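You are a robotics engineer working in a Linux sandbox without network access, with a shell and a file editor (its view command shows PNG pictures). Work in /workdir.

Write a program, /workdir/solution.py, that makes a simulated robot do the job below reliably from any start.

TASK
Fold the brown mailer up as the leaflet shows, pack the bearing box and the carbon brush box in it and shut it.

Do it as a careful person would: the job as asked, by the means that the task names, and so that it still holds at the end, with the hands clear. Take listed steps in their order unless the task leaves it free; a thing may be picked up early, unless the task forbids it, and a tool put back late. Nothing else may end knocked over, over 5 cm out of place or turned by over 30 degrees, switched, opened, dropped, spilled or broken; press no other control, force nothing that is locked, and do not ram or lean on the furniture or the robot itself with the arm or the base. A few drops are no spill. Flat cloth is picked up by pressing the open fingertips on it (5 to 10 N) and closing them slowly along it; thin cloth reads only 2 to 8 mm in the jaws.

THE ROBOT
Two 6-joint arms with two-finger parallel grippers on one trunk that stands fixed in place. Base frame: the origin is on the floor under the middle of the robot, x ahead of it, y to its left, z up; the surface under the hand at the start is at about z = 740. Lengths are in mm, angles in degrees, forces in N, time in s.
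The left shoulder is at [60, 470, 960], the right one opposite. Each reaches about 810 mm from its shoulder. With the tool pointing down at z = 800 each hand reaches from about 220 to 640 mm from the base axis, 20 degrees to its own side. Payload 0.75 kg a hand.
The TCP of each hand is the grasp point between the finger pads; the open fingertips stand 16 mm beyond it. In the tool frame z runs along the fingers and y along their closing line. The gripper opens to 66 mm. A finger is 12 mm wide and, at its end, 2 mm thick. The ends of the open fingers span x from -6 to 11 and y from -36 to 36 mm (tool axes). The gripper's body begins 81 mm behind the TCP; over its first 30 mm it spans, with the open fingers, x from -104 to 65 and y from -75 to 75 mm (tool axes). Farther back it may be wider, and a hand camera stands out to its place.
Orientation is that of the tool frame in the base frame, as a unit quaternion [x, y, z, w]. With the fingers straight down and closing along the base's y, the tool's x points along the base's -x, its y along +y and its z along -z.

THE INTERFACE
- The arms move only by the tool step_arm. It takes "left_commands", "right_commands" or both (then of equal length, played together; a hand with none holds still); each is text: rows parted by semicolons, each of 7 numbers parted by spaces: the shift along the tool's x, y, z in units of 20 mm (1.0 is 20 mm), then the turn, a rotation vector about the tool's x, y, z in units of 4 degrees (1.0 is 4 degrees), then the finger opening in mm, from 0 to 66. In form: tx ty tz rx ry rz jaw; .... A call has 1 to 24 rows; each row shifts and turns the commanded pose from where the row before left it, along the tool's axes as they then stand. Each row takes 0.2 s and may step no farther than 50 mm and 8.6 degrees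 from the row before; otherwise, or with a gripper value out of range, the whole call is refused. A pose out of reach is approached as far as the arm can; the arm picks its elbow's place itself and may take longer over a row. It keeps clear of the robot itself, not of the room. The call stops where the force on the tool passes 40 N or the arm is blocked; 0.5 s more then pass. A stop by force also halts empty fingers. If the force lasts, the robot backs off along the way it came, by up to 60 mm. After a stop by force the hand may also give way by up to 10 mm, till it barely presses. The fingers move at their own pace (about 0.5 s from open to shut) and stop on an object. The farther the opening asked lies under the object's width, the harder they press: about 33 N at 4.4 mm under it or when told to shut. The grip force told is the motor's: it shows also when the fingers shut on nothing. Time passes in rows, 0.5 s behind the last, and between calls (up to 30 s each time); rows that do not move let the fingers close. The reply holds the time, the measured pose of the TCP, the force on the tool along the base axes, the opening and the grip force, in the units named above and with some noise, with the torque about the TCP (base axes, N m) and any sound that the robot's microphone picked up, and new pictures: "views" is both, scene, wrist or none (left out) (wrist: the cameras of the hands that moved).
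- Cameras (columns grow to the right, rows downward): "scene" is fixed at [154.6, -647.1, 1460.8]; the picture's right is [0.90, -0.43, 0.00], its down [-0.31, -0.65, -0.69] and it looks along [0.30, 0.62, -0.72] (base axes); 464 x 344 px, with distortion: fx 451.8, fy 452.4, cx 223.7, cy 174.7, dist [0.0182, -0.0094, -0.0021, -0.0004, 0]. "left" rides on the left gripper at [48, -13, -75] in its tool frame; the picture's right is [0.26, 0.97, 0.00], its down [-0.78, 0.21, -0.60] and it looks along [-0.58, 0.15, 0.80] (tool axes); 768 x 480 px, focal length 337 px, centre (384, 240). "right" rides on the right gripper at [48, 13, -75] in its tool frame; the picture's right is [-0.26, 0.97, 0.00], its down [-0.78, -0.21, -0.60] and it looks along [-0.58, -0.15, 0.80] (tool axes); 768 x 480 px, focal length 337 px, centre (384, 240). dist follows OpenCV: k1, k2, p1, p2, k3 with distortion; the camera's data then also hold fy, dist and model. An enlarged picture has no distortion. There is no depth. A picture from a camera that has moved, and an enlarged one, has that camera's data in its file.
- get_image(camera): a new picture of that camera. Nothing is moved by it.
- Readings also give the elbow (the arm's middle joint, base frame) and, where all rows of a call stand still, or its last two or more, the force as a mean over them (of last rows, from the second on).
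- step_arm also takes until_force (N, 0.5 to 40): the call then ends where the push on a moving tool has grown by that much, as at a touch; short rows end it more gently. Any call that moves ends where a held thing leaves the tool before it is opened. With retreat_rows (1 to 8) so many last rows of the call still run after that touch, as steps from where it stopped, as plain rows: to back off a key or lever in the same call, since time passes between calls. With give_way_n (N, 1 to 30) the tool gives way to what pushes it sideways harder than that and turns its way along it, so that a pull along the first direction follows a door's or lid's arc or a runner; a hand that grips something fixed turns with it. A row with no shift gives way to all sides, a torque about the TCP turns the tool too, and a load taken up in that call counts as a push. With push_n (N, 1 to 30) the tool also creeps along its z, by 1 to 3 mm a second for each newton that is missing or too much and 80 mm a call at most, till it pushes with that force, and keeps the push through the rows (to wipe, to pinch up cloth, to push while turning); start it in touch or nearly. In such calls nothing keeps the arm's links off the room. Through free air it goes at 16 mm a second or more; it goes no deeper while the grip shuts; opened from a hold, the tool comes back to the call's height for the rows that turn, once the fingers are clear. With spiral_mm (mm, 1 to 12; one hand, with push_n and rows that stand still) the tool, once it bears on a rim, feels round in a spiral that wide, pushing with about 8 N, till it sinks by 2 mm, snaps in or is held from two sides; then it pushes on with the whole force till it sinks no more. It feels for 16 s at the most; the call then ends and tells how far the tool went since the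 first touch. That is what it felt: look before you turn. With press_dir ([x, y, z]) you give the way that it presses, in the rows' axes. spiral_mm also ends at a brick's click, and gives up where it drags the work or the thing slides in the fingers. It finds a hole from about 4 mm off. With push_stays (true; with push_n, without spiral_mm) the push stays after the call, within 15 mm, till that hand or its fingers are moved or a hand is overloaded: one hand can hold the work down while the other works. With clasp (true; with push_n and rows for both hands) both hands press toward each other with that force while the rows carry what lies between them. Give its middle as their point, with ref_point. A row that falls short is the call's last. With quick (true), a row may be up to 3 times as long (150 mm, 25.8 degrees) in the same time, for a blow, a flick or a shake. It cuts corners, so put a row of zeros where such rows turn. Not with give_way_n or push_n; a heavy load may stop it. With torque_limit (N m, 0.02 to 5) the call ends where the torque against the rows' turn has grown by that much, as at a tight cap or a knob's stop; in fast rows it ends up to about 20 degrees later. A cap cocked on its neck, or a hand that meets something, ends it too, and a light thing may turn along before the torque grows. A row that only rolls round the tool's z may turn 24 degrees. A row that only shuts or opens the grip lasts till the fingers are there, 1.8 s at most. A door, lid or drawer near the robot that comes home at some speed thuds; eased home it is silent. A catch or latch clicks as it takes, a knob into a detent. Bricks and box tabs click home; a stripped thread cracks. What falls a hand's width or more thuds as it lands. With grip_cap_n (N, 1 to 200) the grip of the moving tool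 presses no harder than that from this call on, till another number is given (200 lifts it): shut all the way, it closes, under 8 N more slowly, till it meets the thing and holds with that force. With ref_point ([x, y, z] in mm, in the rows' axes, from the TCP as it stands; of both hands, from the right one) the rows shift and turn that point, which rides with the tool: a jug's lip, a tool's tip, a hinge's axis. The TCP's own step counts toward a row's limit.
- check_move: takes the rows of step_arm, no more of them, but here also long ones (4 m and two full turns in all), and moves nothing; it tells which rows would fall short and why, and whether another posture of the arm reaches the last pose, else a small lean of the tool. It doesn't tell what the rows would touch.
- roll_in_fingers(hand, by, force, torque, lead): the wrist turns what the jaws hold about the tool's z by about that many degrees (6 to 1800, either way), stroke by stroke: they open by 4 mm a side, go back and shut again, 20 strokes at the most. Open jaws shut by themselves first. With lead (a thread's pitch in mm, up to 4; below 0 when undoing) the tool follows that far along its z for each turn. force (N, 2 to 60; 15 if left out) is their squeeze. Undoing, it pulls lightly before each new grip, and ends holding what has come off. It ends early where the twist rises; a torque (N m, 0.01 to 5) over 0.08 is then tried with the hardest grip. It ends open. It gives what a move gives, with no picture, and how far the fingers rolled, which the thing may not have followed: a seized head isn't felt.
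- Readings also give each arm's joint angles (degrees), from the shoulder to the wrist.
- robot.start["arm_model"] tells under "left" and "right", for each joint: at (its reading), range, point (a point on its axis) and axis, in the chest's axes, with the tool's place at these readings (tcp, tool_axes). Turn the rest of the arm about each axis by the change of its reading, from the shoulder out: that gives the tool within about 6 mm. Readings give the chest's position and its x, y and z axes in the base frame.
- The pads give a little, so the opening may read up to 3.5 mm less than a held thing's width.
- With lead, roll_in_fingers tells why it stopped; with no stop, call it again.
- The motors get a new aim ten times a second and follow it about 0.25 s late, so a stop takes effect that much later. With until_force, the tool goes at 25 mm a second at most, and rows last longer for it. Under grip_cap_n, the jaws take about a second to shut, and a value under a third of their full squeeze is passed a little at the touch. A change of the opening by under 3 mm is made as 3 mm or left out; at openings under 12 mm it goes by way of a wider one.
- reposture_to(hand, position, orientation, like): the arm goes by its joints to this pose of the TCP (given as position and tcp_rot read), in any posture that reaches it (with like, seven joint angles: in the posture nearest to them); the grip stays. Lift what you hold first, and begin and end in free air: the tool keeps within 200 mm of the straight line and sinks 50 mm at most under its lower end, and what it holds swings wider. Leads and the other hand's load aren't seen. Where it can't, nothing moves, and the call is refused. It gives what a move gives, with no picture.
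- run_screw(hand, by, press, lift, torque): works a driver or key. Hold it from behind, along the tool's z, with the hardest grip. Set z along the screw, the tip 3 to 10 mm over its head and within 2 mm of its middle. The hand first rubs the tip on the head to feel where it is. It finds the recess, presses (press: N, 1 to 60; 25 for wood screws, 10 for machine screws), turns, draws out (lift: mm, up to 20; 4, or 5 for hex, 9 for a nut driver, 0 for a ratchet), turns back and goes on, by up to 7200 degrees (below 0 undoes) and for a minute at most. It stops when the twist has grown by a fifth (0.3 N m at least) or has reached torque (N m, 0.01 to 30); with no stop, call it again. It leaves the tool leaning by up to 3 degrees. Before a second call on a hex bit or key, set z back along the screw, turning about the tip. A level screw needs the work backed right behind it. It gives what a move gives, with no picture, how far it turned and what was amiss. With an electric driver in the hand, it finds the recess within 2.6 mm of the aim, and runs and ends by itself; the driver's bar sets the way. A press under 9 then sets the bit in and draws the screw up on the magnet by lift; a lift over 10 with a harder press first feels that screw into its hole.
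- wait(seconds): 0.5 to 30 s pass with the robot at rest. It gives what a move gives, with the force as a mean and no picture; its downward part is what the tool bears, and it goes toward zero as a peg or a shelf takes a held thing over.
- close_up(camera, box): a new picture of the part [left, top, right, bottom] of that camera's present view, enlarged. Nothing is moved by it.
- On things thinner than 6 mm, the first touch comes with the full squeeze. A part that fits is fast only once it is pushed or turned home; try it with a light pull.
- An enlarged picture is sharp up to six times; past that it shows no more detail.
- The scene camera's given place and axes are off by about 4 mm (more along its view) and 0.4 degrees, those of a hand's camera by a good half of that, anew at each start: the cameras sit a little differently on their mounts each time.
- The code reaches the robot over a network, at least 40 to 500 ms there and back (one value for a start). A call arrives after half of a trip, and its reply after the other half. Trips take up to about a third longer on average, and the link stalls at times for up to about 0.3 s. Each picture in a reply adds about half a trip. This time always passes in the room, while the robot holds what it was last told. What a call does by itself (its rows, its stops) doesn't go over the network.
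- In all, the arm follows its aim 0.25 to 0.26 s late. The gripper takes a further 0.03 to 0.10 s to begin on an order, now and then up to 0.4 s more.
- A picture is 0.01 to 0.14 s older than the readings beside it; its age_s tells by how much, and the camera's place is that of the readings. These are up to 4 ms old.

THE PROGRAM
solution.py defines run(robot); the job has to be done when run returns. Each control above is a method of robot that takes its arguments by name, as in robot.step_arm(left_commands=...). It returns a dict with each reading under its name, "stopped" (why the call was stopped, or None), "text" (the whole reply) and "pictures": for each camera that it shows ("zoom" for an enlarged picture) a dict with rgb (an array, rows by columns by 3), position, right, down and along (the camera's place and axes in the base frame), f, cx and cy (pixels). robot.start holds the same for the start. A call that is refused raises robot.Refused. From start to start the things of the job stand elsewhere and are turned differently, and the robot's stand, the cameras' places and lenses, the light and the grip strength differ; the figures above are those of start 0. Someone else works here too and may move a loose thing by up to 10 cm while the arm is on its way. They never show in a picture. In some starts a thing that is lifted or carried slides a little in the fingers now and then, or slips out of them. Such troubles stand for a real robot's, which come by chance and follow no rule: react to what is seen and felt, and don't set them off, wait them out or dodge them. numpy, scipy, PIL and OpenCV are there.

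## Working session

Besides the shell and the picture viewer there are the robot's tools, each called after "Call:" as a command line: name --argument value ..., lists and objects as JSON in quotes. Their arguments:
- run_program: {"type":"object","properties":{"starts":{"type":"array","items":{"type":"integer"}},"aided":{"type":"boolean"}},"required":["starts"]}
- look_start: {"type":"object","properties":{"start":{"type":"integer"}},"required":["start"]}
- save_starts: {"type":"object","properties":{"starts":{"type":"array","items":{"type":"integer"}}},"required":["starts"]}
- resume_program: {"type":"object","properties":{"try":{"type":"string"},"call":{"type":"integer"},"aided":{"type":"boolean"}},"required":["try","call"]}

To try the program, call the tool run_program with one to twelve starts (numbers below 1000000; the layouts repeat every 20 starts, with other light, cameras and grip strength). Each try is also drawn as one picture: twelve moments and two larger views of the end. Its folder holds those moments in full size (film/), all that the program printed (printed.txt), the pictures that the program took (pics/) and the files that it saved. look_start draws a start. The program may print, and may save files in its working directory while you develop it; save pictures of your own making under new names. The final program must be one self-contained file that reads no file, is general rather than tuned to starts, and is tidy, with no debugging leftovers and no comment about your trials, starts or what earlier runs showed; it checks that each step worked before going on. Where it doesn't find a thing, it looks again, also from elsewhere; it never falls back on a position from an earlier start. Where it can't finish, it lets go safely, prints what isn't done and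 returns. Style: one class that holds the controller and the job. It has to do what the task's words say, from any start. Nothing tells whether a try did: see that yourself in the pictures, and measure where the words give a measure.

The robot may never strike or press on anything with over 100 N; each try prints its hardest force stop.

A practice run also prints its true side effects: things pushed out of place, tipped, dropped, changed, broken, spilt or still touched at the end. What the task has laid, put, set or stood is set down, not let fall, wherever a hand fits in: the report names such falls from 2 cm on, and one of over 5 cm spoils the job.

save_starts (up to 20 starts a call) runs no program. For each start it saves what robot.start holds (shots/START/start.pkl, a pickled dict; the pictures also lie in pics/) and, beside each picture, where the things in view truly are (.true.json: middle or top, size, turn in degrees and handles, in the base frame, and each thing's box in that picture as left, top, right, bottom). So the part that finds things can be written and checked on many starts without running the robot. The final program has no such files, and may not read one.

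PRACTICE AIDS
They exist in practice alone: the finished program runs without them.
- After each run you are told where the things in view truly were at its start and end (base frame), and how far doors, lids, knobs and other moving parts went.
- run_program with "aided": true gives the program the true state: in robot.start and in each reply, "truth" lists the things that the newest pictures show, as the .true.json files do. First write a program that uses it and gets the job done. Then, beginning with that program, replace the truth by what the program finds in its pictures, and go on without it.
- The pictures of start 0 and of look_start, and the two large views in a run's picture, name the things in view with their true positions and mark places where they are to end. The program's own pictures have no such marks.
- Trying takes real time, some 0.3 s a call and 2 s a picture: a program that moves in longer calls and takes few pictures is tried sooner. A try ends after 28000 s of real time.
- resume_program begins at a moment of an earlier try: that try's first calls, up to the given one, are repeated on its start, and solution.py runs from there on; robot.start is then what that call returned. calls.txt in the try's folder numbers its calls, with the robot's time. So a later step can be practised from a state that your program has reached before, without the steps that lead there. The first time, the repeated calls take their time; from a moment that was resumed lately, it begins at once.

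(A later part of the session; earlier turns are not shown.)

Call:
run_program --starts '[212,213,214,215,216,217,218,219,200,201,202,203]' --aided true

```text
start 212: the program ran to its end; ended at 1787 s after 1053 calls; force stops 0; side effects: none; picture: runs/093_start212/film.png
truly, at the start (base frame, mm): brown mailer middle [344.0, 71.0, 741.0], turned -79.0 degrees; bearing box middle [450.0, 339.0, 749.0], turned -111.0 degrees; brown mailer inside top [348.0, 72.0, 743.0], turned -79.0 degrees; carbon brush box middle [397.0, -240.0, 748.0], turned -171.0 degrees; brown mailer right inner wall middle [378.0, -108.0, 741.0], turned to 0.0 degrees (shut 90.0, open 0.0); brown mailer right wall top middle [372.0, -78.0, 741.0], turned to 0.0 degrees (shut 90.0, open 0.0); brown mailer right outer wall middle [367.0, -48.0, 741.0], turned to -0.0 degrees (shut 90.0, open 0.0); brown mailer right front ear middle [284.0, -57.0, 741.0], turned to -0.0 degrees (shut 90.0, open 0.0); brown mailer right back ear middle [447.0, -26.0, 741.0], turned to 0.0 degrees (shut 90.0, open 0.0); brown mailer left outer wall middle [322.0, 190.0, 741.0], turned to -0.0 degrees (shut 90.0, open 0.0); brown mailer left wall top middle [316.0, 220.0, 741.0], turned to 0.0 degrees (shut 90.0, open 0.0); brown mailer front wall middle [262.0, 56.0, 741.0], turned to 0.0 degrees (shut 90.0, open 0.0); brown mailer left front ear middle [242.0, 168.0, 741.0], turned to -0.0 degrees (shut 90.0, open 0.0); brown mailer left inner wall middle [310.0, 250.0, 741.0], turned to 0.0 degrees (shut 90.0, open 0.0); brown mailer left back ear middle [404.0, 199.0, 741.0], turned to 0.0 degrees (shut 90.0, open 0.0); brown mailer back wall middle [427.0, 87.0, 741.0],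 turned to -0.0 degrees (shut 90.0, open 0.0)
truly, at the end (base frame, mm): brown mailer middle [384.0, 2.0, 741.0], turned -85.0 degrees; bearing box middle [381.0, 34.0, 752.0], turned -84.0 degrees; brown mailer inside top [388.0, 3.0, 743.0], turned -85.0 degrees; carbon brush box middle [393.0, -34.0, 751.0], turned 4.0 degrees; brown mailer left lid wing middle [445.0, 110.0, 851.0], turned to 1.8 degrees (shut 90.0, open 0.0); brown mailer right lid wing middle [465.0, -93.0, 850.0], turned to -10.0 degrees (shut 90.0, open 0.0); green plug middle [348.0, -368.0, 770.0], turned -90.0 degrees; black plug middle [310.0, -368.0, 770.0], turned -90.0 degrees; brown plug middle [386.0, -368.0, 770.0], turned -90.0 degrees; brown mailer left wall top middle [377.0, 92.0, 796.0], turned to 91.2 degrees (shut 90.0, open 0.0); brown mailer right wall top middle [391.0, -87.0, 796.0], turned to 91.7 degrees (shut 90.0, open 0.0); blue plug middle [424.0, -368.0, 770.0], turned -90.0 degrees; brown mailer right front ear middle [359.0, -90.0, 768.0], turned to 89.5 degrees (shut 90.0, open 0.0); brown mailer left outer wall middle [376.0, 96.0, 769.0], turned to 89.5 degrees (shut 90.0, open 0.0); brown mailer tuck flap middle [473.0, 10.0, 926.0], turned to 0.0 degrees (shut 90.0, open 0.0); brown mailer right outer wall middle [391.0, -91.0, 769.0], turned to 89.5 degrees (shut 90.0, open 0.0)
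truly, parts that move: brown mailer right inner wall turns from 90 (shut) to 0 (open) degrees: 0 at the start, 0 to 109.5 on the way, 87.5 at the end; brown mailer right wall top turns from 90 (shut) to 0 (open) degrees: 0 at the start, 0 to 98.2 on the way, 91.7 at the end; brown mailer right outer wall turns from 90 (shut) to 0 (open) degrees: -0 at the start, -4.4 to 90.6 on the way, 89.5 at the end; brown mailer right front ear turns from 90 (shut) to 0 (open) degrees: -0 at the start, -30.6 to 155.5 on the way, 89.5 at the end; brown mailer right back ear turns from 90 (shut) to 0 (open) degrees: 0 at the start, -59 to 153.3 on the way, 89.5 at the end; brown mailer left outer wall turns from 90 (shut) to 0 (open) degrees: -0 at the start, -6.1 to 90.8 on the way, 89.5 at the end; brown mailer left wall top turns from 90 (shut) to 0 (open) degrees: 0 at the start, 0 to 98 on the way, 91.2 at the end; brown mailer front wall turns from 90 (shut) to 0 (open) degrees: 0 at the start, 0 to 147.5 on the way, 89.9 at the end
Trouble: the carbon brush box isn't in the fingers
Trouble: the carbon brush box isn't in the fingers
Trouble: the carbon brush box isn't in the fingers
Trouble: the carbon brush box isn't in the fingers
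Trouble: the carbon brush box isn't in the fingers
Stopped, as bending the tuck didn't work. Not done: shutting the lid.

start 213: the program ran to its end; ended at 1918 s after 1114 calls; force stops 0; side effects: none; picture: runs/093_start213/film.png
truly, at the start (base frame, mm): brown mailer middle [361.0, -115.0, 741.0], turned -3.0 degrees; bearing box middle [454.0, 205.0, 749.0], turned 38.0 degrees; brown mailer inside top [362.0, -111.0, 743.0], turned -3.0 degrees; carbon brush box middle [432.0, -329.0, 748.0], turned -31.0 degrees; brown mailer lid middle [370.0, 51.0, 741.0], turned to -0.0 degrees (shut 90.0, open 0.0); brown mailer left lid wing middle [268.0, 58.0, 741.0], turned to 0.0 degrees (shut 90.0, open 0.0); brown mailer tuck flap middle [374.0, 130.0, 741.0], turned to -0.0 degrees (shut 90.0, open 0.0); blue plug middle [424.0, -518.0, 770.0], turned -90.0 degrees; brown mailer back wall middle [366.0, -31.0, 741.0], turned to -0.0 degrees (shut 90.0, open 0.0); brown plug middle [386.0, -518.0, 770.0], turned -90.0 degrees; brown mailer left back ear middle [251.0, -26.0, 741.0], turned to 0.0 degrees (shut 90.0, open 0.0); brown mailer right lid wing middle [472.0, 47.0, 741.0], turned to 0.0 degrees (shut 90.0, open 0.0); green plug middle [348.0, -518.0, 770.0], turned -90.0 degrees; brown mailer right back ear middle [480.0, -38.0, 741.0], turned to 0.0 degrees (shut 90.0, open 0.0); brown mailer right front ear middle [472.0, -203.0, 741.0], turned to -0.0 degrees (shut 90.0, open 0.0); brown mailer left outer wall middle [241.0, -108.0, 741.0], turned to -0.0 degrees (shut 90.0, open 0.0)
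truly, at the end (base frame, mm): brown mailer middle [381.0, -8.0, 741.0], turned -90.0 degrees; bearing box middle [379.0, 22.0, 752.0], turned 91.0 degrees; carbon brush box middle [381.0, -42.0, 751.0], turned 0.0 degrees; brown mailer left wall top middle [381.0, 83.0, 796.0], turned to 93.3 degrees (shut 90.0, open 0.0); brown mailer right wall top middle [380.0, -98.0, 796.0], turned to 93.3 degrees (shut 90.0, open 0.0); brown mailer left outer wall middle [381.0, 86.0, 769.0], turned to 89.5 degrees (shut 90.0, open 0.0); brown mailer right outer wall middle [380.0, -101.0, 769.0], turned to 89.5 degrees (shut 90.0, open 0.0); brown mailer left lid wing middle [381.0, 74.0, 774.0], turned to 90.9 degrees (shut 90.0, open 0.0); brown mailer right lid wing middle [381.0, -89.0, 774.0], turned to 91.4 degrees (shut 90.0, open 0.0); brown mailer left inner wall middle [381.0, 79.0, 769.0], turned to 85.9 degrees (shut 90.0, open 0.0); brown mailer right inner wall middle [381.0, -94.0, 769.0], turned to 86.0 degrees (shut 90.0, open 0.0); brown mailer left back ear middle [412.0, 82.0, 767.0], turned to 89.5 degrees (shut 90.0, open 0.0); brown mailer lid middle [381.0, -8.0, 794.0], turned to 91.3 degrees (shut 90.0, open 0.0); folded work shorts middle [412.0, 437.0, 764.0], turned -89.0 degrees; brown mailer front wall middle [324.0, -8.0, 769.0], turned to 89.3 degrees (shut 90.0, open 0.0); brown mailer tuck flap middle [327.0, -8.0, 768.0], turned to 88.2 degrees (shut 90.0, open 0.0)
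truly, parts that move: brown mailer lid turns from 90 (shut) to 0 (open) degrees: -0 at the start, -1.5 to 91.3 on the way, 91.3 at the end; brown mailer left lid wing turns from 90 (shut) to 0 (open) degrees: 0 at the start, -9.3 to 156.5 on the way, 90.9 at the end; brown mailer tuck flap turns from 90 (shut) to 0 (open) degrees: -0 at the start, -0 to 131.6 on the way, 88.2 at the end; brown mailer back wall turns from 90 (shut) to 0 (open) degrees: -0 at the start, -0 to 154.2 on the way, 91.1 at the end; brown mailer left back ear turns from 90 (shut) to 0 (open) degrees: 0 at the start, -49.8 to 156.3 on the way, 89.5 at the end; brown mailer right lid wing turns from 90 (shut) to 0 (open) degrees: 0 at the start, -13.9 to 158.8 on the way, 91.4 at the end; brown mailer right back ear turns from 90 (shut) to 0 (open) degrees: 0 at the start, -49.8 to 154.2 on the way, 89.5 at the end; brown mailer right front ear turns from 90 (shut) to 0 (open) degrees: -0 at the start, -37.6 to 159.4 on the way, 89.5 at the end
The mailer is folded, packed and shut.

start 214: the program ran to its end; ended at 1530 s after 993 calls; force stops 0; side effects: none; picture: runs/093_start214/film.png
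truly, at the start (base frame, mm): brown mailer middle [346.0, -102.0, 741.0], turned -85.0 degrees; bearing box middle [364.0, 146.0, 749.0], turned -176.0 degrees; brown mailer inside top [350.0, -102.0, 743.0], turned -85.0 degrees; carbon brush box middle [430.0, -388.0, 748.0], turned -22.0 degrees; brown mailer right inner wall middle [363.0, -284.0, 741.0], turned to 0.0 degrees (shut 90.0, open 0.0); brown plug middle [386.0, -568.0, 770.0], turned -90.0 degrees; blue plug middle [424.0, -568.0, 770.0], turned -90.0 degrees; brown mailer right wall top middle [360.0, -254.0, 741.0], turned to 0.0 degrees (shut 90.0, open 0.0); green plug middle [348.0, -568.0, 770.0], turned -90.0 degrees; black plug middle [310.0, -568.0, 770.0], turned -90.0 degrees; brown mailer right outer wall middle [357.0, -223.0, 741.0], turned to -0.0 degrees (shut 90.0, open 0.0); brown mailer left inner wall middle [329.0, 79.0, 741.0], turned to 0.0 degrees (shut 90.0, open 0.0); brown mailer right back ear middle [439.0, -209.0, 741.0], turned to 0.0 degrees (shut 90.0, open 0.0); brown mailer left wall top middle [332.0, 49.0, 741.0], turned to 0.0 degrees (shut 90.0, open 0.0); brown mailer left outer wall middle [335.0, 18.0, 741.0], turned to -0.0 degrees (shut 90.0, open 0.0); brown mailer left back ear middle [418.0, 19.0, 741.0], turned to 0.0 degrees (shut 90.0, open 0.0)
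truly, at the end (base frame, mm): brown mailer middle [381.0, -9.0, 741.0], turned -88.0 degrees; bearing box middle [378.0, 23.0, 752.0], turned -88.0 degrees; carbon brush box middle [385.0, -48.0, 751.0], turned -178.0 degrees; brown mailer left wall top middle [378.0, 81.0, 796.0], turned to 93.5 degrees (shut 90.0, open 0.0); brown mailer right wall top middle [384.0, -99.0, 796.0], turned to 91.8 degrees (shut 90.0, open 0.0); brown mailer left outer wall middle [378.0, 84.0, 769.0], turned to 89.5 degrees (shut 90.0, open 0.0); brown mailer left lid wing middle [378.0, 73.0, 774.0], turned to 88.9 degrees (shut 90.0, open 0.0); brown mailer right outer wall middle [384.0, -103.0, 769.0], turned to 89.5 degrees (shut 90.0, open 0.0); brown mailer left inner wall middle [378.0, 77.0, 769.0], turned to 85.7 degrees (shut 90.0, open 0.0); brown mailer right lid wing middle [383.0, -91.0, 774.0], turned to 90.2 degrees (shut 90.0, open 0.0); brown mailer right inner wall middle [383.0, -96.0, 769.0], turned to 87.4 degrees (shut 90.0, open 0.0); brown mailer left back ear middle [409.0, 82.0, 767.0], turned to 89.5 degrees (shut 90.0, open 0.0); folded work shorts middle [412.0, 387.0, 764.0], turned -89.0 degrees; folded work shorts middle [403.0, 382.0, 748.0], turned -91.0 degrees; brown mailer lid middle [381.0, -9.0, 794.0], turned to 91.2 degrees (shut 90.0, open 0.0); brown mailer front wall middle [324.0, -11.0, 769.0], turned to 89.2 degrees (shut 90.0, open 0.0)
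truly, parts that move: brown mailer right inner wall turns from 90 (shut) to 0 (open) degrees: 0 at the start, -0.1 to 108.8 on the way, 87.4 at the end; brown mailer right wall top turns from 90 (shut) to 0 (open) degrees: 0 at the start, 0 to 98.1 on the way, 91.8 at the end; brown mailer right outer wall turns from 90 (shut) to 0 (open) degrees: -0 at the start, -4 to 90.5 on the way, 89.5 at the end; brown mailer left inner wall turns from 90 (shut) to 0 (open) degrees: 0 at the start, 0 to 109.5 on the way, 85.7 at the end; brown mailer right back ear turns from 90 (shut) to 0 (open) degrees: 0 at the start, -34.8 to 155.6 on the way, 89.5 at the end; brown mailer left wall top turns from 90 (shut) to 0 (open) degrees: 0 at the start, 0 to 98 on the way, 93.5 at the end; brown mailer left outer wall turns from 90 (shut) to 0 (open) degrees: -0 at the start, -6.3 to 90.8 on the way, 89.5 at the end; brown mailer left back ear turns from 90 (shut) to 0 (open) degrees: 0 at the start, -34.8 to 152.8 on the way, 89.5 at the end
The mailer is folded, packed and shut.

start 215: the program ran to its end; ended at 1828 s after 1102 calls; force stops 0; side effects: none; picture: runs/093_start215/film.png
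truly, at the start (base frame, mm): brown mailer middle [341.0, -11.0, 741.0], turned -90.0 degrees; bearing box middle [386.0, 259.0, 749.0], turned -69.0 degrees; brown mailer inside top [345.0, -11.0, 743.0], turned -90.0 degrees; carbon brush box middle [439.0, -284.0, 748.0], turned 115.0 degrees; brown mailer right wall top middle [341.0, -163.0, 741.0], turned to 0.0 degrees (shut 90.0, open 0.0); brown mailer right outer wall middle [341.0, -132.0, 741.0], turned to -0.0 degrees (shut 90.0, open 0.0); brown mailer right inner wall middle [341.0, -193.0, 741.0], turned to 0.0 degrees (shut 90.0, open 0.0); brown mailer right front ear middle [258.0, -126.0, 741.0], turned to -0.0 degrees (shut 90.0, open 0.0); brown mailer left front ear middle [258.0, 104.0, 741.0], turned to -0.0 degrees (shut 90.0, open 0.0); brown mailer right back ear middle [424.0, -126.0, 741.0], turned to 0.0 degrees (shut 90.0, open 0.0); brown mailer left outer wall middle [341.0, 110.0, 741.0], turned to -0.0 degrees (shut 90.0, open 0.0); brown mailer left wall top middle [341.0, 141.0, 741.0], turned to 0.0 degrees (shut 90.0, open 0.0); brown mailer left inner wall middle [341.0, 171.0, 741.0], turned to 0.0 degrees (shut 90.0, open 0.0); brown mailer front wall middle [257.0, -11.0, 741.0], turned to 0.0 degrees (shut 90.0, open 0.0); brown mailer back wall middle [425.0, -11.0, 741.0], turned to -0.0 degrees (shut 90.0, open 0.0); brown mailer left back ear middle [424.0, 104.0, 741.0], turned to 0.0 degrees (shut 90.0, open 0.0)
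truly, at the end (base frame, mm): brown mailer middle [377.0, -9.0, 741.0], turned -91.0 degrees; bearing box middle [379.0, 22.0, 752.0], turned 90.0 degrees; carbon brush box middle [380.0, -49.0, 751.0], turned 179.0 degrees; brown mailer left wall top middle [378.0, 82.0, 797.0], turned to 83.8 degrees (shut 90.0, open 0.0); brown mailer right wall top middle [376.0, -99.0, 796.0], turned to 92.2 degrees (shut 90.0, open 0.0); brown mailer left lid wing middle [377.0, 73.0, 777.0], turned to 90.2 degrees (shut 90.0, open 0.0); brown mailer left outer wall middle [378.0, 85.0, 769.0], turned to 89.5 degrees (shut 90.0, open 0.0); brown mailer right outer wall middle [376.0, -102.0, 769.0], turned to 89.5 degrees (shut 90.0, open 0.0); brown mailer right lid wing middle [376.0, -90.0, 777.0], turned to 91.3 degrees (shut 90.0, open 0.0); brown mailer left inner wall middle [378.0, 78.0, 770.0], turned to 95.4 degrees (shut 90.0, open 0.0); brown mailer right inner wall middle [376.0, -95.0, 769.0], turned to 87.1 degrees (shut 90.0, open 0.0); green plug middle [348.0, -468.0, 770.0], turned -90.0 degrees; black plug middle [310.0, -468.0, 770.0], turned -90.0 degrees; brown plug middle [386.0, -468.0, 770.0], turned -90.0 degrees; blue plug middle [424.0, -468.0, 770.0], turned -90.0 degrees; brown mailer lid middle [378.0, -9.0, 797.0], turned to 88.6 degrees (shut 90.0, open 0.0)
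truly, parts that move: brown mailer right wall top turns from 90 (shut) to 0 (open) degrees: 0 at the start, 0 to 98 on the way, 92.2 at the end; brown mailer right outer wall turns from 90 (shut) to 0 (open) degrees: -0 at the start, -3.9 to 90.6 on the way, 89.5 at the end; brown mailer right inner wall turns from 90 (shut) to 0 (open) degrees: 0 at the start, 0 to 111.9 on the way, 87.1 at the end; brown mailer right front ear turns from 90 (shut) to 0 (open) degrees: -0 at the start, -55.5 to 157.6 on the way, 89.5 at the end; brown mailer left front ear turns from 90 (shut) to 0 (open) degrees: -0 at the start, -55.5 to 157.9 on the way, 89.5 at the end; brown mailer right back ear turns from 90 (shut) to 0 (open) degrees: 0 at the start, -44.6 to 154.9 on the way, 89.5 at the end; brown mailer left outer wall turns from 90 (shut) to 0 (open) degrees: -0 at the start, -6.3 to 90.5 on the way, 89.5 at the end; brown mailer left wall top turns from 90 (shut) to 0 (open) degrees: 0 at the start, 0 to 98.1 on the way, 83.8 at the end
The mailer is folded, packed and shut.

start 216: the program ran to its end; ended at 1577 s after 1012 calls; force stops 0; side effects: none; picture: runs/093_start216/film.png
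truly, at the start (base frame, mm): brown mailer middle [341.0, -44.0, 741.0], turned -72.0 degrees; bearing box middle [415.0, 191.0, 749.0], turned -134.0 degrees; brown mailer inside top [345.0, -42.0, 743.0], turned -72.0 degrees; carbon brush box middle [347.0, -306.0, 748.0], turned -176.0 degrees; brown mailer left wall top middle [293.0, 101.0, 741.0], turned to 0.0 degrees (shut 90.0, open 0.0); brown mailer left inner wall middle [284.0, 129.0, 741.0], turned to 0.0 degrees (shut 90.0, open 0.0); brown mailer left back ear middle [383.0, 91.0, 741.0], turned to 0.0 degrees (shut 90.0, open 0.0); brown mailer left outer wall middle [303.0, 71.0, 741.0], turned to -0.0 degrees (shut 90.0, open 0.0); brown mailer right wall top middle [389.0, -188.0, 741.0], turned to 0.0 degrees (shut 90.0, open 0.0); brown mailer right outer wall middle [379.0, -158.0, 741.0], turned to -0.0 degrees (shut 90.0, open 0.0); brown mailer right inner wall middle [398.0, -216.0, 741.0], turned to 0.0 degrees (shut 90.0, open 0.0); brown mailer right front ear middle [299.0, -178.0, 741.0], turned to -0.0 degrees (shut 90.0, open 0.0); brown mailer left front ear middle [226.0, 39.0, 741.0], turned to -0.0 degrees (shut 90.0, open 0.0); brown mailer left lid wing middle [468.0, 106.0, 741.0], turned to 0.0 degrees (shut 90.0, open 0.0); brown mailer right back ear middle [456.0, -126.0, 741.0], turned to 0.0 degrees (shut 90.0, open 0.0); brown mailer back wall middle [421.0, -17.0, 741.0], turned to -0.0 degrees (shut 90.0, open 0.0)
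truly, at the end (base frame, mm): brown mailer middle [376.0, -8.0, 741.0], turned -89.0 degrees; bearing box middle [373.0, 29.0, 752.0], turned 1.0 degrees; brown mailer inside top [380.0, -8.0, 743.0], turned -89.0 degrees; carbon brush box middle [378.0, -45.0, 751.0], turned 1.0 degrees; brown mailer left wall top middle [374.0, 82.0, 797.0], turned to 89.0 degrees (shut 90.0, open 0.0); brown mailer right wall top middle [378.0, -98.0, 796.0], turned to 93.1 degrees (shut 90.0, open 0.0); brown mailer left outer wall middle [374.0, 85.0, 769.0], turned to 89.5 degrees (shut 90.0, open 0.0); brown mailer left front ear middle [342.0, 81.0, 768.0], turned to 89.5 degrees (shut 90.0, open 0.0); brown mailer left lid wing middle [375.0, 74.0, 774.0], turned to 88.9 degrees (shut 90.0, open 0.0); brown mailer right outer wall middle [378.0, -102.0, 769.0], turned to 89.5 degrees (shut 90.0, open 0.0); brown mailer left inner wall middle [374.0, 78.0, 770.0], turned to 90.2 degrees (shut 90.0, open 0.0); brown mailer right lid wing middle [378.0, -90.0, 774.0], turned to 89.8 degrees (shut 90.0, open 0.0); brown mailer right inner wall middle [378.0, -94.0, 769.0], turned to 86.2 degrees (shut 90.0, open 0.0); brown mailer lid middle [377.0, -8.0, 794.0], turned to 91.4 degrees (shut 90.0, open 0.0); folded work shorts middle [414.0, 441.0, 764.0], turned -90.0 degrees; brown mailer front wall middle [319.0, -9.0, 769.0], turned to 89.3 degrees (shut 90.0, open 0.0)
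truly, parts that move: brown mailer left wall top turns from 90 (shut) to 0 (open) degrees: 0 at the start, 0 to 98.1 on the way, 89 at the end; brown mailer left inner wall turns from 90 (shut) to 0 (open) degrees: 0 at the start, 0 to 106.3 on the way, 90.2 at the end; brown mailer left back ear turns from 90 (shut) to 0 (open) degrees: 0 at the start, -50 to 155 on the way, 89.5 at the end; brown mailer left outer wall turns from 90 (shut) to 0 (open) degrees: -0 at the start, -6.3 to 90.7 on the way, 89.5 at the end; brown mailer right wall top turns from 90 (shut) to 0 (open) degrees: 0 at the start, 0 to 98.1 on the way, 93.1 at the end; brown mailer right outer wall turns from 90 (shut) to 0 (open) degrees: -0 at the start, -4 to 90.5 on the way, 89.5 at the end; brown mailer right inner wall turns from 90 (shut) to 0 (open) degrees: 0 at the start, 0 to 107.7 on the way, 86.2 at the end; brown mailer right front ear turns from 90 (shut) to 0 (open) degrees: -0 at the start, -38.7 to 154.4 on the way, 89.5 at the end
The mailer is folded, packed and shut.

start 217: the program ran to its end; ended at 1641 s after 1040 calls; force stops 0; side effects: none; picture: runs/093_start217/film.png
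truly, at the start (base frame, mm): brown mailer middle [345.0, 23.0, 741.0], turned -87.0 degrees; bearing box middle [443.0, 352.0, 749.0], turned 171.0 degrees; brown mailer inside top [349.0, 24.0, 743.0], turned -87.0 degrees; carbon brush box middle [431.0, -275.0, 748.0], turned 22.0 degrees; brown mailer right wall top middle [354.0, -128.0, 741.0], turned to 0.0 degrees (shut 90.0, open 0.0); brown mailer right outer wall middle [352.0, -97.0, 741.0], turned to -0.0 degrees (shut 90.0, open 0.0); brown mailer right inner wall middle [356.0, -159.0, 741.0], turned to 0.0 degrees (shut 90.0, open 0.0); brown mailer right front ear middle [269.0, -96.0, 741.0], turned to -0.0 degrees (shut 90.0, open 0.0); brown mailer right back ear middle [434.0, -86.0, 741.0], turned to 0.0 degrees (shut 90.0, open 0.0); brown mailer front wall middle [262.0, 19.0, 741.0], turned to 0.0 degrees (shut 90.0, open 0.0); brown mailer back wall middle [429.0, 28.0, 741.0], turned to -0.0 degrees (shut 90.0, open 0.0); brown mailer left outer wall middle [338.0, 144.0, 741.0], turned to -0.0 degrees (shut 90.0, open 0.0); brown mailer right lid wing middle [518.0, -69.0, 741.0], turned to 0.0 degrees (shut 90.0, open 0.0); brown mailer left wall top middle [337.0, 175.0, 741.0], turned to 0.0 degrees (shut 90.0, open 0.0); brown mailer left front ear middle [256.0, 133.0, 741.0], turned to -0.0 degrees (shut 90.0, open 0.0); brown mailer left inner wall middle [335.0, 205.0, 741.0], turned to 0.0 degrees (shut 90.0, open 0.0)
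truly, at the end (base frame, mm): brown mailer middle [387.0, 0.0, 741.0], turned -87.0 degrees; bearing box middle [385.0, 29.0, 752.0], turned -177.0 degrees; carbon brush box middle [394.0, -37.0, 751.0], turned -178.0 degrees; green plug middle [348.0, -368.0, 770.0], turned -90.0 degrees; black plug middle [310.0, -368.0, 770.0], turned -90.0 degrees; brown plug middle [386.0, -368.0, 770.0], turned -90.0 degrees; brown mailer left wall top middle [383.0, 90.0, 796.0], turned to 91.2 degrees (shut 90.0, open 0.0); brown mailer right wall top middle [391.0, -90.0, 797.0], turned to 86.5 degrees (shut 90.0, open 0.0); blue plug middle [424.0, -368.0, 770.0], turned -90.0 degrees; brown mailer left outer wall middle [383.0, 94.0, 769.0], turned to 89.5 degrees (shut 90.0, open 0.0); brown mailer right outer wall middle [391.0, -93.0, 769.0], turned to 89.5 degrees (shut 90.0, open 0.0); brown mailer left lid wing middle [383.0, 83.0, 774.0], turned to 88.9 degrees (shut 90.0, open 0.0); brown mailer right lid wing middle [391.0, -82.0, 774.0], turned to 89.5 degrees (shut 90.0, open 0.0); brown mailer right inner wall middle [391.0, -86.0, 770.0], turned to 92.8 degrees (shut 90.0, open 0.0); brown mailer left inner wall middle [383.0, 87.0, 769.0], turned to 88.0 degrees (shut 90.0, open 0.0); brown mailer left back ear middle [414.0, 92.0, 767.0], turned to 89.5 degrees (shut 90.0, open 0.0)
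truly, parts that move: brown mailer right wall top turns from 90 (shut) to 0 (open) degrees: 0 at the start, 0 to 98.1 on the way, 86.5 at the end; brown mailer right outer wall turns from 90 (shut) to 0 (open) degrees: -0 at the start, -4.2 to 90.5 on the way, 89.5 at the end; brown mailer right inner wall turns from 90 (shut) to 0 (open) degrees: 0 at the start, 0 to 110.2 on the way, 92.8 at the end; brown mailer right front ear turns from 90 (shut) to 0 (open) degrees: -0 at the start, -41.8 to 154.4 on the way, 89.5 at the end; brown mailer right back ear turns from 90 (shut) to 0 (open) degrees: 0 at the start, -35.6 to 153.5 on the way, 89.5 at the end; brown mailer front wall turns from 90 (shut) to 0 (open) degrees: 0 at the start, 0 to 150.2 on the way, 89.2 at the end; brown mailer back wall turns from 90 (shut) to 0 (open) degrees: -0 at the start, -0 to 150.4 on the way, 91.2 at the end; brown mailer left outer wall turns from 90 (shut) to 0 (open) degrees: -0 at the start, -6.4 to 90.5 on the way, 89.5 at the end
The mailer is folded, packed and shut.

start 218: the program ran to its end; ended at 1828 s after 1057 calls; force stops 0; side effects: none; picture: runs/093_start218/film.png
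truly, at the start (base frame, mm): brown mailer middle [348.0, 139.0, 741.0], turned -92.0 degrees; bearing box middle [470.0, 332.0, 749.0], turned 39.0 degrees; brown mailer inside top [352.0, 139.0, 743.0], turned -92.0 degrees; carbon brush box middle [353.0, -198.0, 748.0], turned 93.0 degrees; brown mailer right inner wall middle [340.0, -43.0, 741.0], turned to 0.0 degrees (shut 90.0, open 0.0); brown mailer right wall top middle [341.0, -12.0, 741.0], turned to 0.0 degrees (shut 90.0, open 0.0); brown mailer right outer wall middle [343.0, 19.0, 741.0], turned to -0.0 degrees (shut 90.0, open 0.0); brown mailer left wall top middle [355.0, 291.0, 741.0], turned to 0.0 degrees (shut 90.0, open 0.0); brown mailer left outer wall middle [353.0, 260.0, 741.0], turned to -0.0 degrees (shut 90.0, open 0.0); brown mailer left back ear middle [436.0, 250.0, 741.0], turned to 0.0 degrees (shut 90.0, open 0.0); brown mailer left inner wall middle [356.0, 321.0, 741.0], turned to 0.0 degrees (shut 90.0, open 0.0); brown mailer right back ear middle [426.0, 21.0, 741.0], turned to 0.0 degrees (shut 90.0, open 0.0); brown mailer right front ear middle [260.0, 28.0, 741.0], turned to -0.0 degrees (shut 90.0, open 0.0); brown mailer left front ear middle [270.0, 258.0, 741.0], turned to -0.0 degrees (shut 90.0, open 0.0); brown mailer left lid wing middle [520.0, 234.0, 741.0], turned to 0.0 degrees (shut 90.0, open 0.0); brown mailer back wall middle [432.0, 136.0, 741.0], turned to -0.0 degrees (shut 90.0, open 0.0)
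truly, at the end (base frame, mm): bearing box middle [380.0, 35.0, 752.0], turned -178.0 degrees; green plug middle [348.0, -368.0, 770.0], turned -90.0 degrees; black plug middle [310.0, -368.0, 770.0], turned -90.0 degrees; brown plug middle [386.0, -368.0, 770.0], turned -90.0 degrees; brown mailer left wall top middle [377.0, 92.0, 796.0], turned to 92.9 degrees (shut 90.0, open 0.0); brown mailer right wall top middle [384.0, -88.0, 796.0], turned to 93.5 degrees (shut 90.0, open 0.0); blue plug middle [424.0, -368.0, 770.0], turned -90.0 degrees; brown mailer left outer wall middle [377.0, 96.0, 769.0], turned to 89.5 degrees (shut 90.0, open 0.0); brown mailer right outer wall middle [384.0, -91.0, 769.0], turned to 89.5 degrees (shut 90.0, open 0.0); brown mailer left lid wing middle [377.0, 84.0, 774.0], turned to 89.6 degrees (shut 90.0, open 0.0); brown mailer right lid wing middle [383.0, -80.0, 774.0], turned to 88.9 degrees (shut 90.0, open 0.0); brown mailer left inner wall middle [377.0, 88.0, 769.0], turned to 86.3 degrees (shut 90.0, open 0.0); brown mailer right inner wall middle [383.0, -84.0, 769.0], turned to 85.8 degrees (shut 90.0, open 0.0); brown mailer lid middle [381.0, 2.0, 794.0], turned to 91.4 degrees (shut 90.0, open 0.0); brown mailer front wall middle [323.0, 0.0, 769.0], turned to 89.3 degrees (shut 90.0, open 0.0); brown mailer tuck flap middle [326.0, 0.0, 768.0], turned to 88.2 degrees (shut 90.0, open 0.0)
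truly, parts that move: brown mailer right inner wall turns from 90 (shut) to 0 (open) degrees: 0 at the start, 0 to 109.9 on the way, 85.8 at the end; brown mailer right wall top turns from 90 (shut) to 0 (open) degrees: 0 at the start, 0 to 98.2 on the way, 93.5 at the end; brown mailer right outer wall turns from 90 (shut) to 0 (open) degrees: -0 at the start, -4.1 to 90.6 on the way, 89.5 at the end; brown mailer left wall top turns from 90 (shut) to 0 (open) degrees: 0 at the start, 0 to 98.1 on the way, 92.9 at the end; brown mailer left outer wall turns from 90 (shut) to 0 (open) degrees: -0 at the start, -6.4 to 90.8 on the way, 89.5 at the end; brown mailer left back ear turns from 90 (shut) to 0 (open) degrees: 0 at the start, -49.8 to 155.3 on the way, 89.5 at the end; brown mailer left inner wall turns from 90 (shut) to 0 (open) degrees: 0 at the start, -0.1 to 108.3 on the way, 86.3 at the end; brown mailer right back ear turns from 90 (shut) to 0 (open) degrees: 0 at the start, -49.8 to 155 on the way, 89.5 at the end
The mailer is folded, packed and shut.

start 219: the program ran to its end; ended at 1789 s after 1194 calls; force stops 0; side effects: none; picture: runs/093_start219/film.png
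truly, at the start (base frame, mm): brown mailer middle [344.0, 12.0, 741.0], turned -86.0 degrees; bearing box middle [393.0, 256.0, 749.0], turned -58.0 degrees; brown mailer inside top [348.0, 12.0, 743.0], turned -86.0 degrees; carbon brush box middle [460.0, -254.0, 748.0], turned -146.0 degrees; brown mailer right back ear middle [435.0, -97.0, 741.0], turned to 0.0 degrees (shut 90.0, open 0.0); brown mailer right outer wall middle [353.0, -109.0, 741.0], turned to -0.0 degrees (shut 90.0, open 0.0); brown mailer right wall top middle [355.0, -140.0, 741.0], turned to 0.0 degrees (shut 90.0, open 0.0); brown mailer right inner wall middle [357.0, -170.0, 741.0], turned to 0.0 degrees (shut 90.0, open 0.0); brown mailer right lid wing middle [519.0, -78.0, 741.0], turned to 0.0 degrees (shut 90.0, open 0.0); brown mailer right front ear middle [270.0, -108.0, 741.0], turned to -0.0 degrees (shut 90.0, open 0.0); brown mailer back wall middle [428.0, 18.0, 741.0], turned to -0.0 degrees (shut 90.0, open 0.0); brown mailer lid middle [510.0, 23.0, 741.0], turned to -0.0 degrees (shut 90.0, open 0.0); brown mailer left inner wall middle [331.0, 194.0, 741.0], turned to 0.0 degrees (shut 90.0, open 0.0); brown mailer front wall middle [261.0, 6.0, 741.0], turned to 0.0 degrees (shut 90.0, open 0.0); brown mailer left wall top middle [333.0, 163.0, 741.0], turned to 0.0 degrees (shut 90.0, open 0.0); brown mailer left outer wall middle [336.0, 133.0, 741.0], turned to -0.0 degrees (shut 90.0, open 0.0)
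truly, at the end (base frame, mm): brown mailer middle [387.0, -9.0, 741.0], turned -85.0 degrees; bearing box middle [384.0, 23.0, 752.0], turned -85.0 degrees; carbon brush box middle [396.0, -46.0, 751.0], turned -175.0 degrees; brown mailer left wall top middle [379.0, 81.0, 796.0], turned to 93.0 degrees (shut 90.0, open 0.0); brown mailer right wall top middle [395.0, -99.0, 796.0], turned to 92.9 degrees (shut 90.0, open 0.0); brown mailer left outer wall middle [379.0, 84.0, 769.0], turned to 89.5 degrees (shut 90.0, open 0.0); brown mailer left lid wing middle [380.0, 72.0, 776.0], turned to 90.0 degrees (shut 90.0, open 0.0); brown mailer left inner wall middle [380.0, 77.0, 769.0], turned to 86.2 degrees (shut 90.0, open 0.0); brown mailer right outer wall middle [395.0, -103.0, 769.0], turned to 89.5 degrees (shut 90.0, open 0.0); brown mailer right lid wing middle [394.0, -91.0, 776.0], turned to 89.8 degrees (shut 90.0, open 0.0); brown mailer right inner wall middle [395.0, -95.0, 769.0], turned to 86.3 degrees (shut 90.0, open 0.0); brown mailer left back ear middle [411.0, 83.0, 767.0], turned to 89.5 degrees (shut 90.0, open 0.0); green plug middle [348.0, -468.0, 770.0], turned -90.0 degrees; black plug middle [310.0, -468.0, 770.0], turned -90.0 degrees; brown plug middle [386.0, -468.0, 770.0], turned -90.0 degrees; blue plug middle [424.0, -468.0, 770.0], turned -90.0 degrees
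truly, parts that move: brown mailer right back ear turns from 90 (shut) to 0 (open) degrees: 0 at the start, -36.1 to 153.6 on the way, 89.5 at the end; brown mailer right outer wall turns from 90 (shut) to 0 (open) degrees: -0 at the start, -4.4 to 90.6 on the way, 89.5 at the end; brown mailer right wall top turns from 90 (shut) to 0 (open) degrees: 0 at the start, 0 to 98.2 on the way, 92.9 at the end; brown mailer right inner wall turns from 90 (shut) to 0 (open) degrees: 0 at the start, 0 to 112.5 on the way, 86.3 at the end; brown mailer right lid wing turns from 90 (shut) to 0 (open) degrees: 0 at the start, -13.3 to 159.3 on the way, 89.8 at the end; brown mailer right front ear turns from 90 (shut) to 0 (open) degrees: -0 at the start, -45.2 to 158.5 on the way, 89.5 at the end; brown mailer back wall turns from 90 (shut) to 0 (open) degrees: -0 at the start, -0 to 150.6 on the way, 91.1 at the end; brown mailer lid turns from 90 (shut) to 0 (open) degrees: -0 at the start, -1.6 to 91.3 on the way, 89.7 at the end
Trouble: the carbon brush box isn't in the fingers
The mailer is folded, packed and shut.

start 200: the program ran to its end; ended at 1901 s after 1064 calls; force stops 0; side effects: none; picture: runs/093_start200/film.png
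truly, at the start (base frame, mm): brown mailer middle [357.0, -37.0, 741.0], turned -59.0 degrees; bearing box middle [464.0, 227.0, 749.0], turned 65.0 degrees; brown mailer inside top [361.0, -35.0, 743.0], turned -59.0 degrees; carbon brush box middle [345.0, -319.0, 748.0], turned -41.0 degrees; brown mailer left back ear middle [369.0, 104.0, 741.0], turned to 0.0 degrees (shut 90.0, open 0.0); brown mailer left outer wall middle [295.0, 66.0, 741.0], turned to -0.0 degrees (shut 90.0, open 0.0); brown mailer left wall top middle [279.0, 93.0, 741.0], turned to 0.0 degrees (shut 90.0, open 0.0); brown mailer left inner wall middle [263.0, 119.0, 741.0], turned to 0.0 degrees (shut 90.0, open 0.0); brown mailer right front ear middle [346.0, -178.0, 741.0], turned to -0.0 degrees (shut 90.0, open 0.0); brown mailer left lid wing middle [448.0, 137.0, 741.0], turned to 0.0 degrees (shut 90.0, open 0.0); brown mailer front wall middle [286.0, -80.0, 741.0], turned to 0.0 degrees (shut 90.0, open 0.0); brown mailer back wall middle [429.0, 6.0, 741.0], turned to -0.0 degrees (shut 90.0, open 0.0); brown mailer left front ear middle [227.0, 18.0, 741.0], turned to -0.0 degrees (shut 90.0, open 0.0); brown mailer right outer wall middle [420.0, -141.0, 741.0], turned to -0.0 degrees (shut 90.0, open 0.0); brown mailer right wall top middle [436.0, -167.0, 741.0], turned to 0.0 degrees (shut 90.0, open 0.0); brown mailer right inner wall middle [451.0, -193.0, 741.0], turned to 0.0 degrees (shut 90.0, open 0.0)
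truly, at the end (base frame, mm): brown mailer middle [378.0, -13.0, 741.0], turned -88.0 degrees; bearing box middle [375.0, 22.0, 752.0], turned 1.0 degrees; carbon brush box middle [383.0, -53.0, 751.0], turned -178.0 degrees; brown mailer right wall top middle [381.0, -104.0, 796.0], turned to 93.3 degrees (shut 90.0, open 0.0); brown mailer left wall top middle [376.0, 77.0, 797.0], turned to 89.9 degrees (shut 90.0, open 0.0); brown mailer right outer wall middle [381.0, -107.0, 769.0], turned to 89.5 degrees (shut 90.0, open 0.0); brown mailer left outer wall middle [376.0, 80.0, 769.0], turned to 89.5 degrees (shut 90.0, open 0.0); brown mailer right lid wing middle [381.0, -96.0, 774.0], turned to 88.9 degrees (shut 90.0, open 0.0); brown mailer left lid wing middle [376.0, 69.0, 774.0], turned to 88.9 degrees (shut 90.0, open 0.0); brown mailer left inner wall middle [376.0, 73.0, 770.0], turned to 89.4 degrees (shut 90.0, open 0.0); brown mailer right inner wall middle [381.0, -100.0, 769.0], turned to 85.9 degrees (shut 90.0, open 0.0); brown mailer left back ear middle [407.0, 78.0, 767.0], turned to 89.5 degrees (shut 90.0, open 0.0); green plug middle [348.0, -468.0, 770.0], turned -90.0 degrees; black plug middle [310.0, -468.0, 770.0], turned -90.0 degrees; brown plug middle [386.0, -468.0, 770.0], turned -90.0 degrees; blue plug middle [424.0, -468.0, 770.0], turned -90.0 degrees
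truly, parts that move: brown mailer left back ear turns from 90 (shut) to 0 (open) degrees: 0 at the start, -38.9 to 153.1 on the way, 89.5 at the end; brown mailer left outer wall turns from 90 (shut) to 0 (open) degrees: -0 at the start, -6.3 to 90.5 on the way, 89.5 at the end; brown mailer left wall top turns from 90 (shut) to 0 (open) degrees: 0 at the start, 0 to 98.1 on the way, 89.9 at the end; brown mailer left inner wall turns from 90 (shut) to 0 (open) degrees: 0 at the start, 0 to 110.6 on the way, 89.4 at the end; brown mailer right front ear turns from 90 (shut) to 0 (open) degrees: -0 at the start, -34 to 157.7 on the way, 89.5 at the end; brown mailer left lid wing turns from 90 (shut) to 0 (open) degrees: 0 at the start, -1.2 to 152.8 on the way, 88.9 at the end; brown mailer front wall turns from 90 (shut) to 0 (open) degrees: 0 at the start, 0 to 148.2 on the way, 89.3 at the end; brown mailer back wall turns from 90 (shut) to 0 (open) degrees: -0 at the start, -0 to 151.3 on the way, 91 at the end
Trouble: the bearing box is no longer where it was
The mailer is folded, packed and shut.

start 201: the program ran to its end; ended at 1566 s after 1076 calls; force stops 0; side effects: none; picture: runs/093_start201/film.png
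truly, at the start (base frame, mm): brown mailer middle [355.0, 30.0, 741.0], turned -120.0 degrees; bearing box middle [456.0, 352.0, 749.0], turned -76.0 degrees; brown mailer inside top [358.0, 28.0, 743.0], turned -120.0 degrees; carbon brush box middle [340.0, -280.0, 748.0], turned 112.0 degrees; brown mailer left inner wall middle [445.0, 188.0, 741.0], turned to 0.0 degrees (shut 90.0, open 0.0); brown mailer left wall top middle [430.0, 162.0, 741.0], turned to 0.0 degrees (shut 90.0, open 0.0); brown mailer left outer wall middle [415.0, 135.0, 741.0], turned to -0.0 degrees (shut 90.0, open 0.0); brown mailer left front ear middle [340.0, 170.0, 741.0], turned to -0.0 degrees (shut 90.0, open 0.0); brown mailer left back ear middle [484.0, 88.0, 741.0], turned to 0.0 degrees (shut 90.0, open 0.0); brown mailer front wall middle [282.0, 71.0, 741.0], turned to 0.0 degrees (shut 90.0, open 0.0); brown mailer right wall top middle [279.0, -102.0, 741.0], turned to 0.0 degrees (shut 90.0, open 0.0); brown mailer right outer wall middle [295.0, -75.0, 741.0], turned to -0.0 degrees (shut 90.0, open 0.0); brown mailer right inner wall middle [264.0, -128.0, 741.0], turned to 0.0 degrees (shut 90.0, open 0.0); brown mailer right front ear middle [226.0, -29.0, 741.0], turned to -0.0 degrees (shut 90.0, open 0.0); brown mailer left lid wing middle [551.0, 35.0, 741.0], turned to 0.0 degrees (shut 90.0, open 0.0); brown mailer right back ear middle [370.0, -111.0, 741.0], turned to 0.0 degrees (shut 90.0, open 0.0)
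truly, at the end (base frame, mm): brown mailer middle [368.0, 6.0, 741.0], turned -88.0 degrees; bearing box middle [366.0, 33.0, 752.0], turned -178.0 degrees; carbon brush box middle [372.0, -32.0, 751.0], turned 2.0 degrees; green plug middle [348.0, -368.0, 770.0], turned -90.0 degrees; black plug middle [310.0, -368.0, 770.0], turned -90.0 degrees; brown mailer left wall top middle [365.0, 97.0, 796.0], turned to 93.2 degrees (shut 90.0, open 0.0); brown mailer right wall top middle [371.0, -84.0, 797.0], turned to 87.5 degrees (shut 90.0, open 0.0); brown plug middle [386.0, -368.0, 770.0], turned -90.0 degrees; blue plug middle [424.0, -368.0, 770.0], turned -90.0 degrees; brown mailer left outer wall middle [365.0, 100.0, 769.0], turned to 89.5 degrees (shut 90.0, open 0.0); brown mailer right outer wall middle [371.0, -87.0, 769.0], turned to 89.5 degrees (shut 90.0, open 0.0); brown mailer left lid wing middle [366.0, 88.0, 774.0], turned to 90.0 degrees (shut 90.0, open 0.0); brown mailer right lid wing middle [371.0, -75.0, 774.0], turned to 90.3 degrees (shut 90.0, open 0.0); brown mailer left inner wall middle [365.0, 93.0, 769.0], turned to 86.0 degrees (shut 90.0, open 0.0); brown mailer right inner wall middle [371.0, -80.0, 770.0], turned to 91.7 degrees (shut 90.0, open 0.0); brown mailer lid middle [369.0, 6.0, 794.0], turned to 91.3 degrees (shut 90.0, open 0.0)
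truly, parts that move: brown mailer left inner wall turns from 90 (shut) to 0 (open) degrees: 0 at the start, 0 to 108.6 on the way, 86 at the end; brown mailer left wall top turns from 90 (shut) to 0 (open) degrees: 0 at the start, 0 to 97.7 on the way, 93.2 at the end; brown mailer left outer wall turns from 90 (shut) to 0 (open) degrees: -0 at the start, -6.3 to 90.7 on the way, 89.5 at the end; brown mailer left front ear turns from 90 (shut) to 0 (open) degrees: -0 at the start, -42.8 to 156.8 on the way, 89.5 at the end; brown mailer left back ear turns from 90 (shut) to 0 (open) degrees: 0 at the start, -32.1 to 155.3 on the way, 89.5 at the end; brown mailer front wall turns from 90 (shut) to 0 (open) degrees: 0 at the start, 0 to 150.5 on the way, 89.3 at the end; brown mailer right wall top turns from 90 (shut) to 0 (open) degrees: 0 at the start, 0 to 98.1 on the way, 87.5 at the end; brown mailer right outer wall turns from 90 (shut) to 0 (open) degrees: -0 at the start, -4.4 to 90.5 on the way, 89.5 at the end
The mailer is folded, packed and shut.

start 202: the program ran to its end; ended at 1504 s after 991 calls; force stops 0; side effects: none; picture: runs/093_start202/film.png
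truly, at the start (base frame, mm): brown mailer middle [340.0, -144.0, 741.0], turned -105.0 degrees; bearing box middle [415.0, 164.0, 749.0], turned -87.0 degrees; brown mailer inside top [344.0, -145.0, 743.0], turned -105.0 degrees; carbon brush box middle [417.0, -440.0, 748.0], turned 177.0 degrees; brown mailer left front ear middle [291.0, -11.0, 741.0], turned to -0.0 degrees (shut 90.0, open 0.0); brown mailer left wall top middle [380.0, 2.0, 741.0], turned to 0.0 degrees (shut 90.0, open 0.0); brown mailer left outer wall middle [372.0, -27.0, 741.0], turned to -0.0 degrees (shut 90.0, open 0.0); brown mailer left inner wall middle [388.0, 32.0, 741.0], turned to 0.0 degrees (shut 90.0, open 0.0); brown mailer front wall middle [259.0, -122.0, 741.0], turned to 0.0 degrees (shut 90.0, open 0.0); brown mailer left back ear middle [450.0, -55.0, 741.0], turned to 0.0 degrees (shut 90.0, open 0.0); brown mailer right back ear middle [389.0, -277.0, 741.0], turned to 0.0 degrees (shut 90.0, open 0.0); brown mailer right lid wing middle [475.0, -287.0, 741.0], turned to 0.0 degrees (shut 90.0, open 0.0); brown mailer right inner wall middle [292.0, -320.0, 741.0], turned to 0.0 degrees (shut 90.0, open 0.0); brown mailer right wall top middle [300.0, -290.0, 741.0], turned to 0.0 degrees (shut 90.0, open 0.0); brown mailer right outer wall middle [308.0, -261.0, 741.0], turned to -0.0 degrees (shut 90.0, open 0.0); brown mailer back wall middle [421.0, -166.0, 741.0], turned to -0.0 degrees (shut 90.0, open 0.0)
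truly, at the end (base frame, mm): brown mailer middle [379.0, -7.0, 741.0], turned -87.0 degrees; bearing box middle [378.0, 25.0, 752.0], turned 4.0 degrees; carbon brush box middle [379.0, -44.0, 751.0], turned 3.0 degrees; brown mailer left wall top middle [375.0, 83.0, 796.0], turned to 93.1 degrees (shut 90.0, open 0.0); brown mailer right wall top middle [383.0, -97.0, 796.0], turned to 92.7 degrees (shut 90.0, open 0.0); brown mailer left outer wall middle [374.0, 86.0, 769.0], turned to 89.5 degrees (shut 90.0, open 0.0); brown mailer right outer wall middle [384.0, -101.0, 769.0], turned to 89.5 degrees (shut 90.0, open 0.0); brown mailer left lid wing middle [375.0, 75.0, 774.0], turned to 88.9 degrees (shut 90.0, open 0.0); brown mailer right lid wing middle [383.0, -89.0, 774.0], turned to 88.9 degrees (shut 90.0, open 0.0); brown mailer left inner wall middle [375.0, 79.0, 769.0], turned to 86.1 degrees (shut 90.0, open 0.0); brown mailer right inner wall middle [383.0, -93.0, 769.0], turned to 86.6 degrees (shut 90.0, open 0.0); folded work shorts middle [412.0, 387.0, 764.0], turned -89.0 degrees; folded work shorts middle [403.0, 382.0, 748.0], turned -91.0 degrees; brown mailer lid middle [379.0, -7.0, 794.0], turned to 91.2 degrees (shut 90.0, open 0.0); brown mailer front wall middle [322.0, -10.0, 769.0], turned to 89.2 degrees (shut 90.0, open 0.0); brown mailer tuck flap middle [325.0, -10.0, 768.0], turned to 88.3 degrees (shut 90.0, open 0.0)
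truly, parts that move: brown mailer left front ear turns from 90 (shut) to 0 (open) degrees: -0 at the start, -52.6 to 158.5 on the way, 89.5 at the end; brown mailer left wall top turns from 90 (shut) to 0 (open) degrees: 0 at the start, 0 to 97.7 on the way, 93.1 at the end; brown mailer left outer wall turns from 90 (shut) to 0 (open) degrees: -0 at the start, -6.3 to 90.5 on the way, 89.5 at the end; brown mailer left inner wall turns from 90 (shut) to 0 (open) degrees: 0 at the start, 0 to 121 on the way, 86.1 at the end; brown mailer front wall turns from 90 (shut) to 0 (open) degrees: 0 at the start, 0 to 153.2 on the way, 89.2 at the end; brown mailer left back ear turns from 90 (shut) to 0 (open) degrees: 0 at the start, -50.8 to 155.3 on the way, 89.5 at the end; brown mailer right back ear turns from 90 (shut) to 0 (open) degrees: 0 at the start, -50.8 to 154 on the way, 89.5 at the end; brown mailer right lid wing turns from 90 (shut) to 0 (open) degrees: 0 at the start, -14.5 to 152.3 on the way, 88.9 at the end
The mailer is folded, packed and shut.

start 203: the program ran to its end; ended at 2121 s after 1269 calls; force stops 1, the hardest at 40 N; side effects: none; picture: runs/093_start203/film.png
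truly, at the start (base frame, mm): brown mailer middle [400.0, -139.0, 741.0], turned -92.0 degrees; bearing box middle [515.0, 159.0, 749.0], turned -105.0 degrees; brown mailer inside top [404.0, -139.0, 743.0], turned -92.0 degrees; carbon brush box middle [510.0, -423.0, 748.0], turned -62.0 degrees; brown mailer right inner wall middle [393.0, -321.0, 741.0], turned to 0.0 degrees (shut 90.0, open 0.0); brown mailer right wall top middle [394.0, -291.0, 741.0], turned to 0.0 degrees (shut 90.0, open 0.0); brown mailer right outer wall middle [395.0, -260.0, 741.0], turned to -0.0 degrees (shut 90.0, open 0.0); brown mailer right front ear middle [313.0, -250.0, 741.0], turned to -0.0 degrees (shut 90.0, open 0.0); brown mailer right back ear middle [478.0, -257.0, 741.0], turned to 0.0 degrees (shut 90.0, open 0.0); brown mailer front wall middle [316.0, -136.0, 741.0], turned to 0.0 degrees (shut 90.0, open 0.0); brown mailer left front ear middle [321.0, -21.0, 741.0], turned to -0.0 degrees (shut 90.0, open 0.0); brown mailer right lid wing middle [563.0, -247.0, 741.0], turned to 0.0 degrees (shut 90.0, open 0.0); brown mailer back wall middle [484.0, -142.0, 741.0], turned to -0.0 degrees (shut 90.0, open 0.0); green plug middle [398.0, -568.0, 770.0], turned -90.0 degrees; brown mailer left wall top middle [405.0, 13.0, 741.0], turned to 0.0 degrees (shut 90.0, open 0.0); black plug middle [360.0, -568.0, 770.0], turned -90.0 degrees
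truly, at the end (base frame, mm): brown mailer middle [378.0, -12.0, 741.0], turned -87.0 degrees; bearing box middle [378.0, 23.0, 752.0], turned -88.0 degrees; brown mailer inside top [382.0, -11.0, 743.0], turned -87.0 degrees; carbon brush box middle [383.0, -48.0, 751.0], turned 3.0 degrees; brown mailer left wall top middle [374.0, 79.0, 797.0], turned to 90.2 degrees (shut 90.0, open 0.0); brown mailer right wall top middle [383.0, -102.0, 796.0], turned to 92.1 degrees (shut 90.0, open 0.0); brown mailer left outer wall middle [374.0, 82.0, 769.0], turned to 89.5 degrees (shut 90.0, open 0.0); brown mailer left lid wing middle [374.0, 71.0, 774.0], turned to 89.2 degrees (shut 90.0, open 0.0); brown mailer right outer wall middle [383.0, -105.0, 769.0], turned to 89.5 degrees (shut 90.0, open 0.0); brown mailer left inner wall middle [374.0, 75.0, 769.0], turned to 89.1 degrees (shut 90.0, open 0.0); brown mailer right lid wing middle [382.0, -93.0, 774.0], turned to 90.5 degrees (shut 90.0, open 0.0); brown mailer right inner wall middle [382.0, -98.0, 769.0], turned to 87.2 degrees (shut 90.0, open 0.0); brown mailer left back ear middle [405.0, 80.0, 767.0], turned to 89.5 degrees (shut 90.0, open 0.0); folded work shorts middle [462.0, 387.0, 764.0], turned -89.0 degrees; brown mailer lid middle [379.0, -12.0, 794.0], turned to 91.4 degrees (shut 90.0, open 0.0); folded work shorts middle [452.0, 382.0, 748.0], turned -91.0 degrees
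truly, parts that move: brown mailer right inner wall turns from 90 (shut) to 0 (open) degrees: 0 at the start, 0 to 112.2 on the way, 87.2 at the end; brown mailer right wall top turns from 90 (shut) to 0 (open) degrees: 0 at the start, 0 to 98.1 on the way, 92.1 at the end; brown mailer right outer wall turns from 90 (shut) to 0 (open) degrees: -0 at the start, -3.5 to 90.6 on the way, 89.5 at the end; brown mailer right front ear turns from 90 (shut) to 0 (open) degrees: -0 at the start, -27.9 to 157.9 on the way, 89.5 at the end; brown mailer right back ear turns from 90 (shut) to 0 (open) degrees: 0 at the start, -33.6 to 153.9 on the way, 89.5 at the end; brown mailer front wall turns from 90 (shut) to 0 (open) degrees: 0 at the start, 0 to 146.9 on the way, 89.3 at the end; brown mailer left front ear turns from 90 (shut) to 0 (open) degrees: -0 at the start, -27.9 to 158.8 on the way, 89.5 at the end; brown mailer right lid wing turns from 90 (shut) to 0 (open) degrees: 0 at the start, -20 to 155.3 on the way, 90.5 at the end
Trouble: a move was stopped: stopped in row 1 (right hand): the force on the tool passed its limit at 40 N (the readings are from after the stop); the commanded pose is now the measured one
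The mailer is folded, packed and shut.
```

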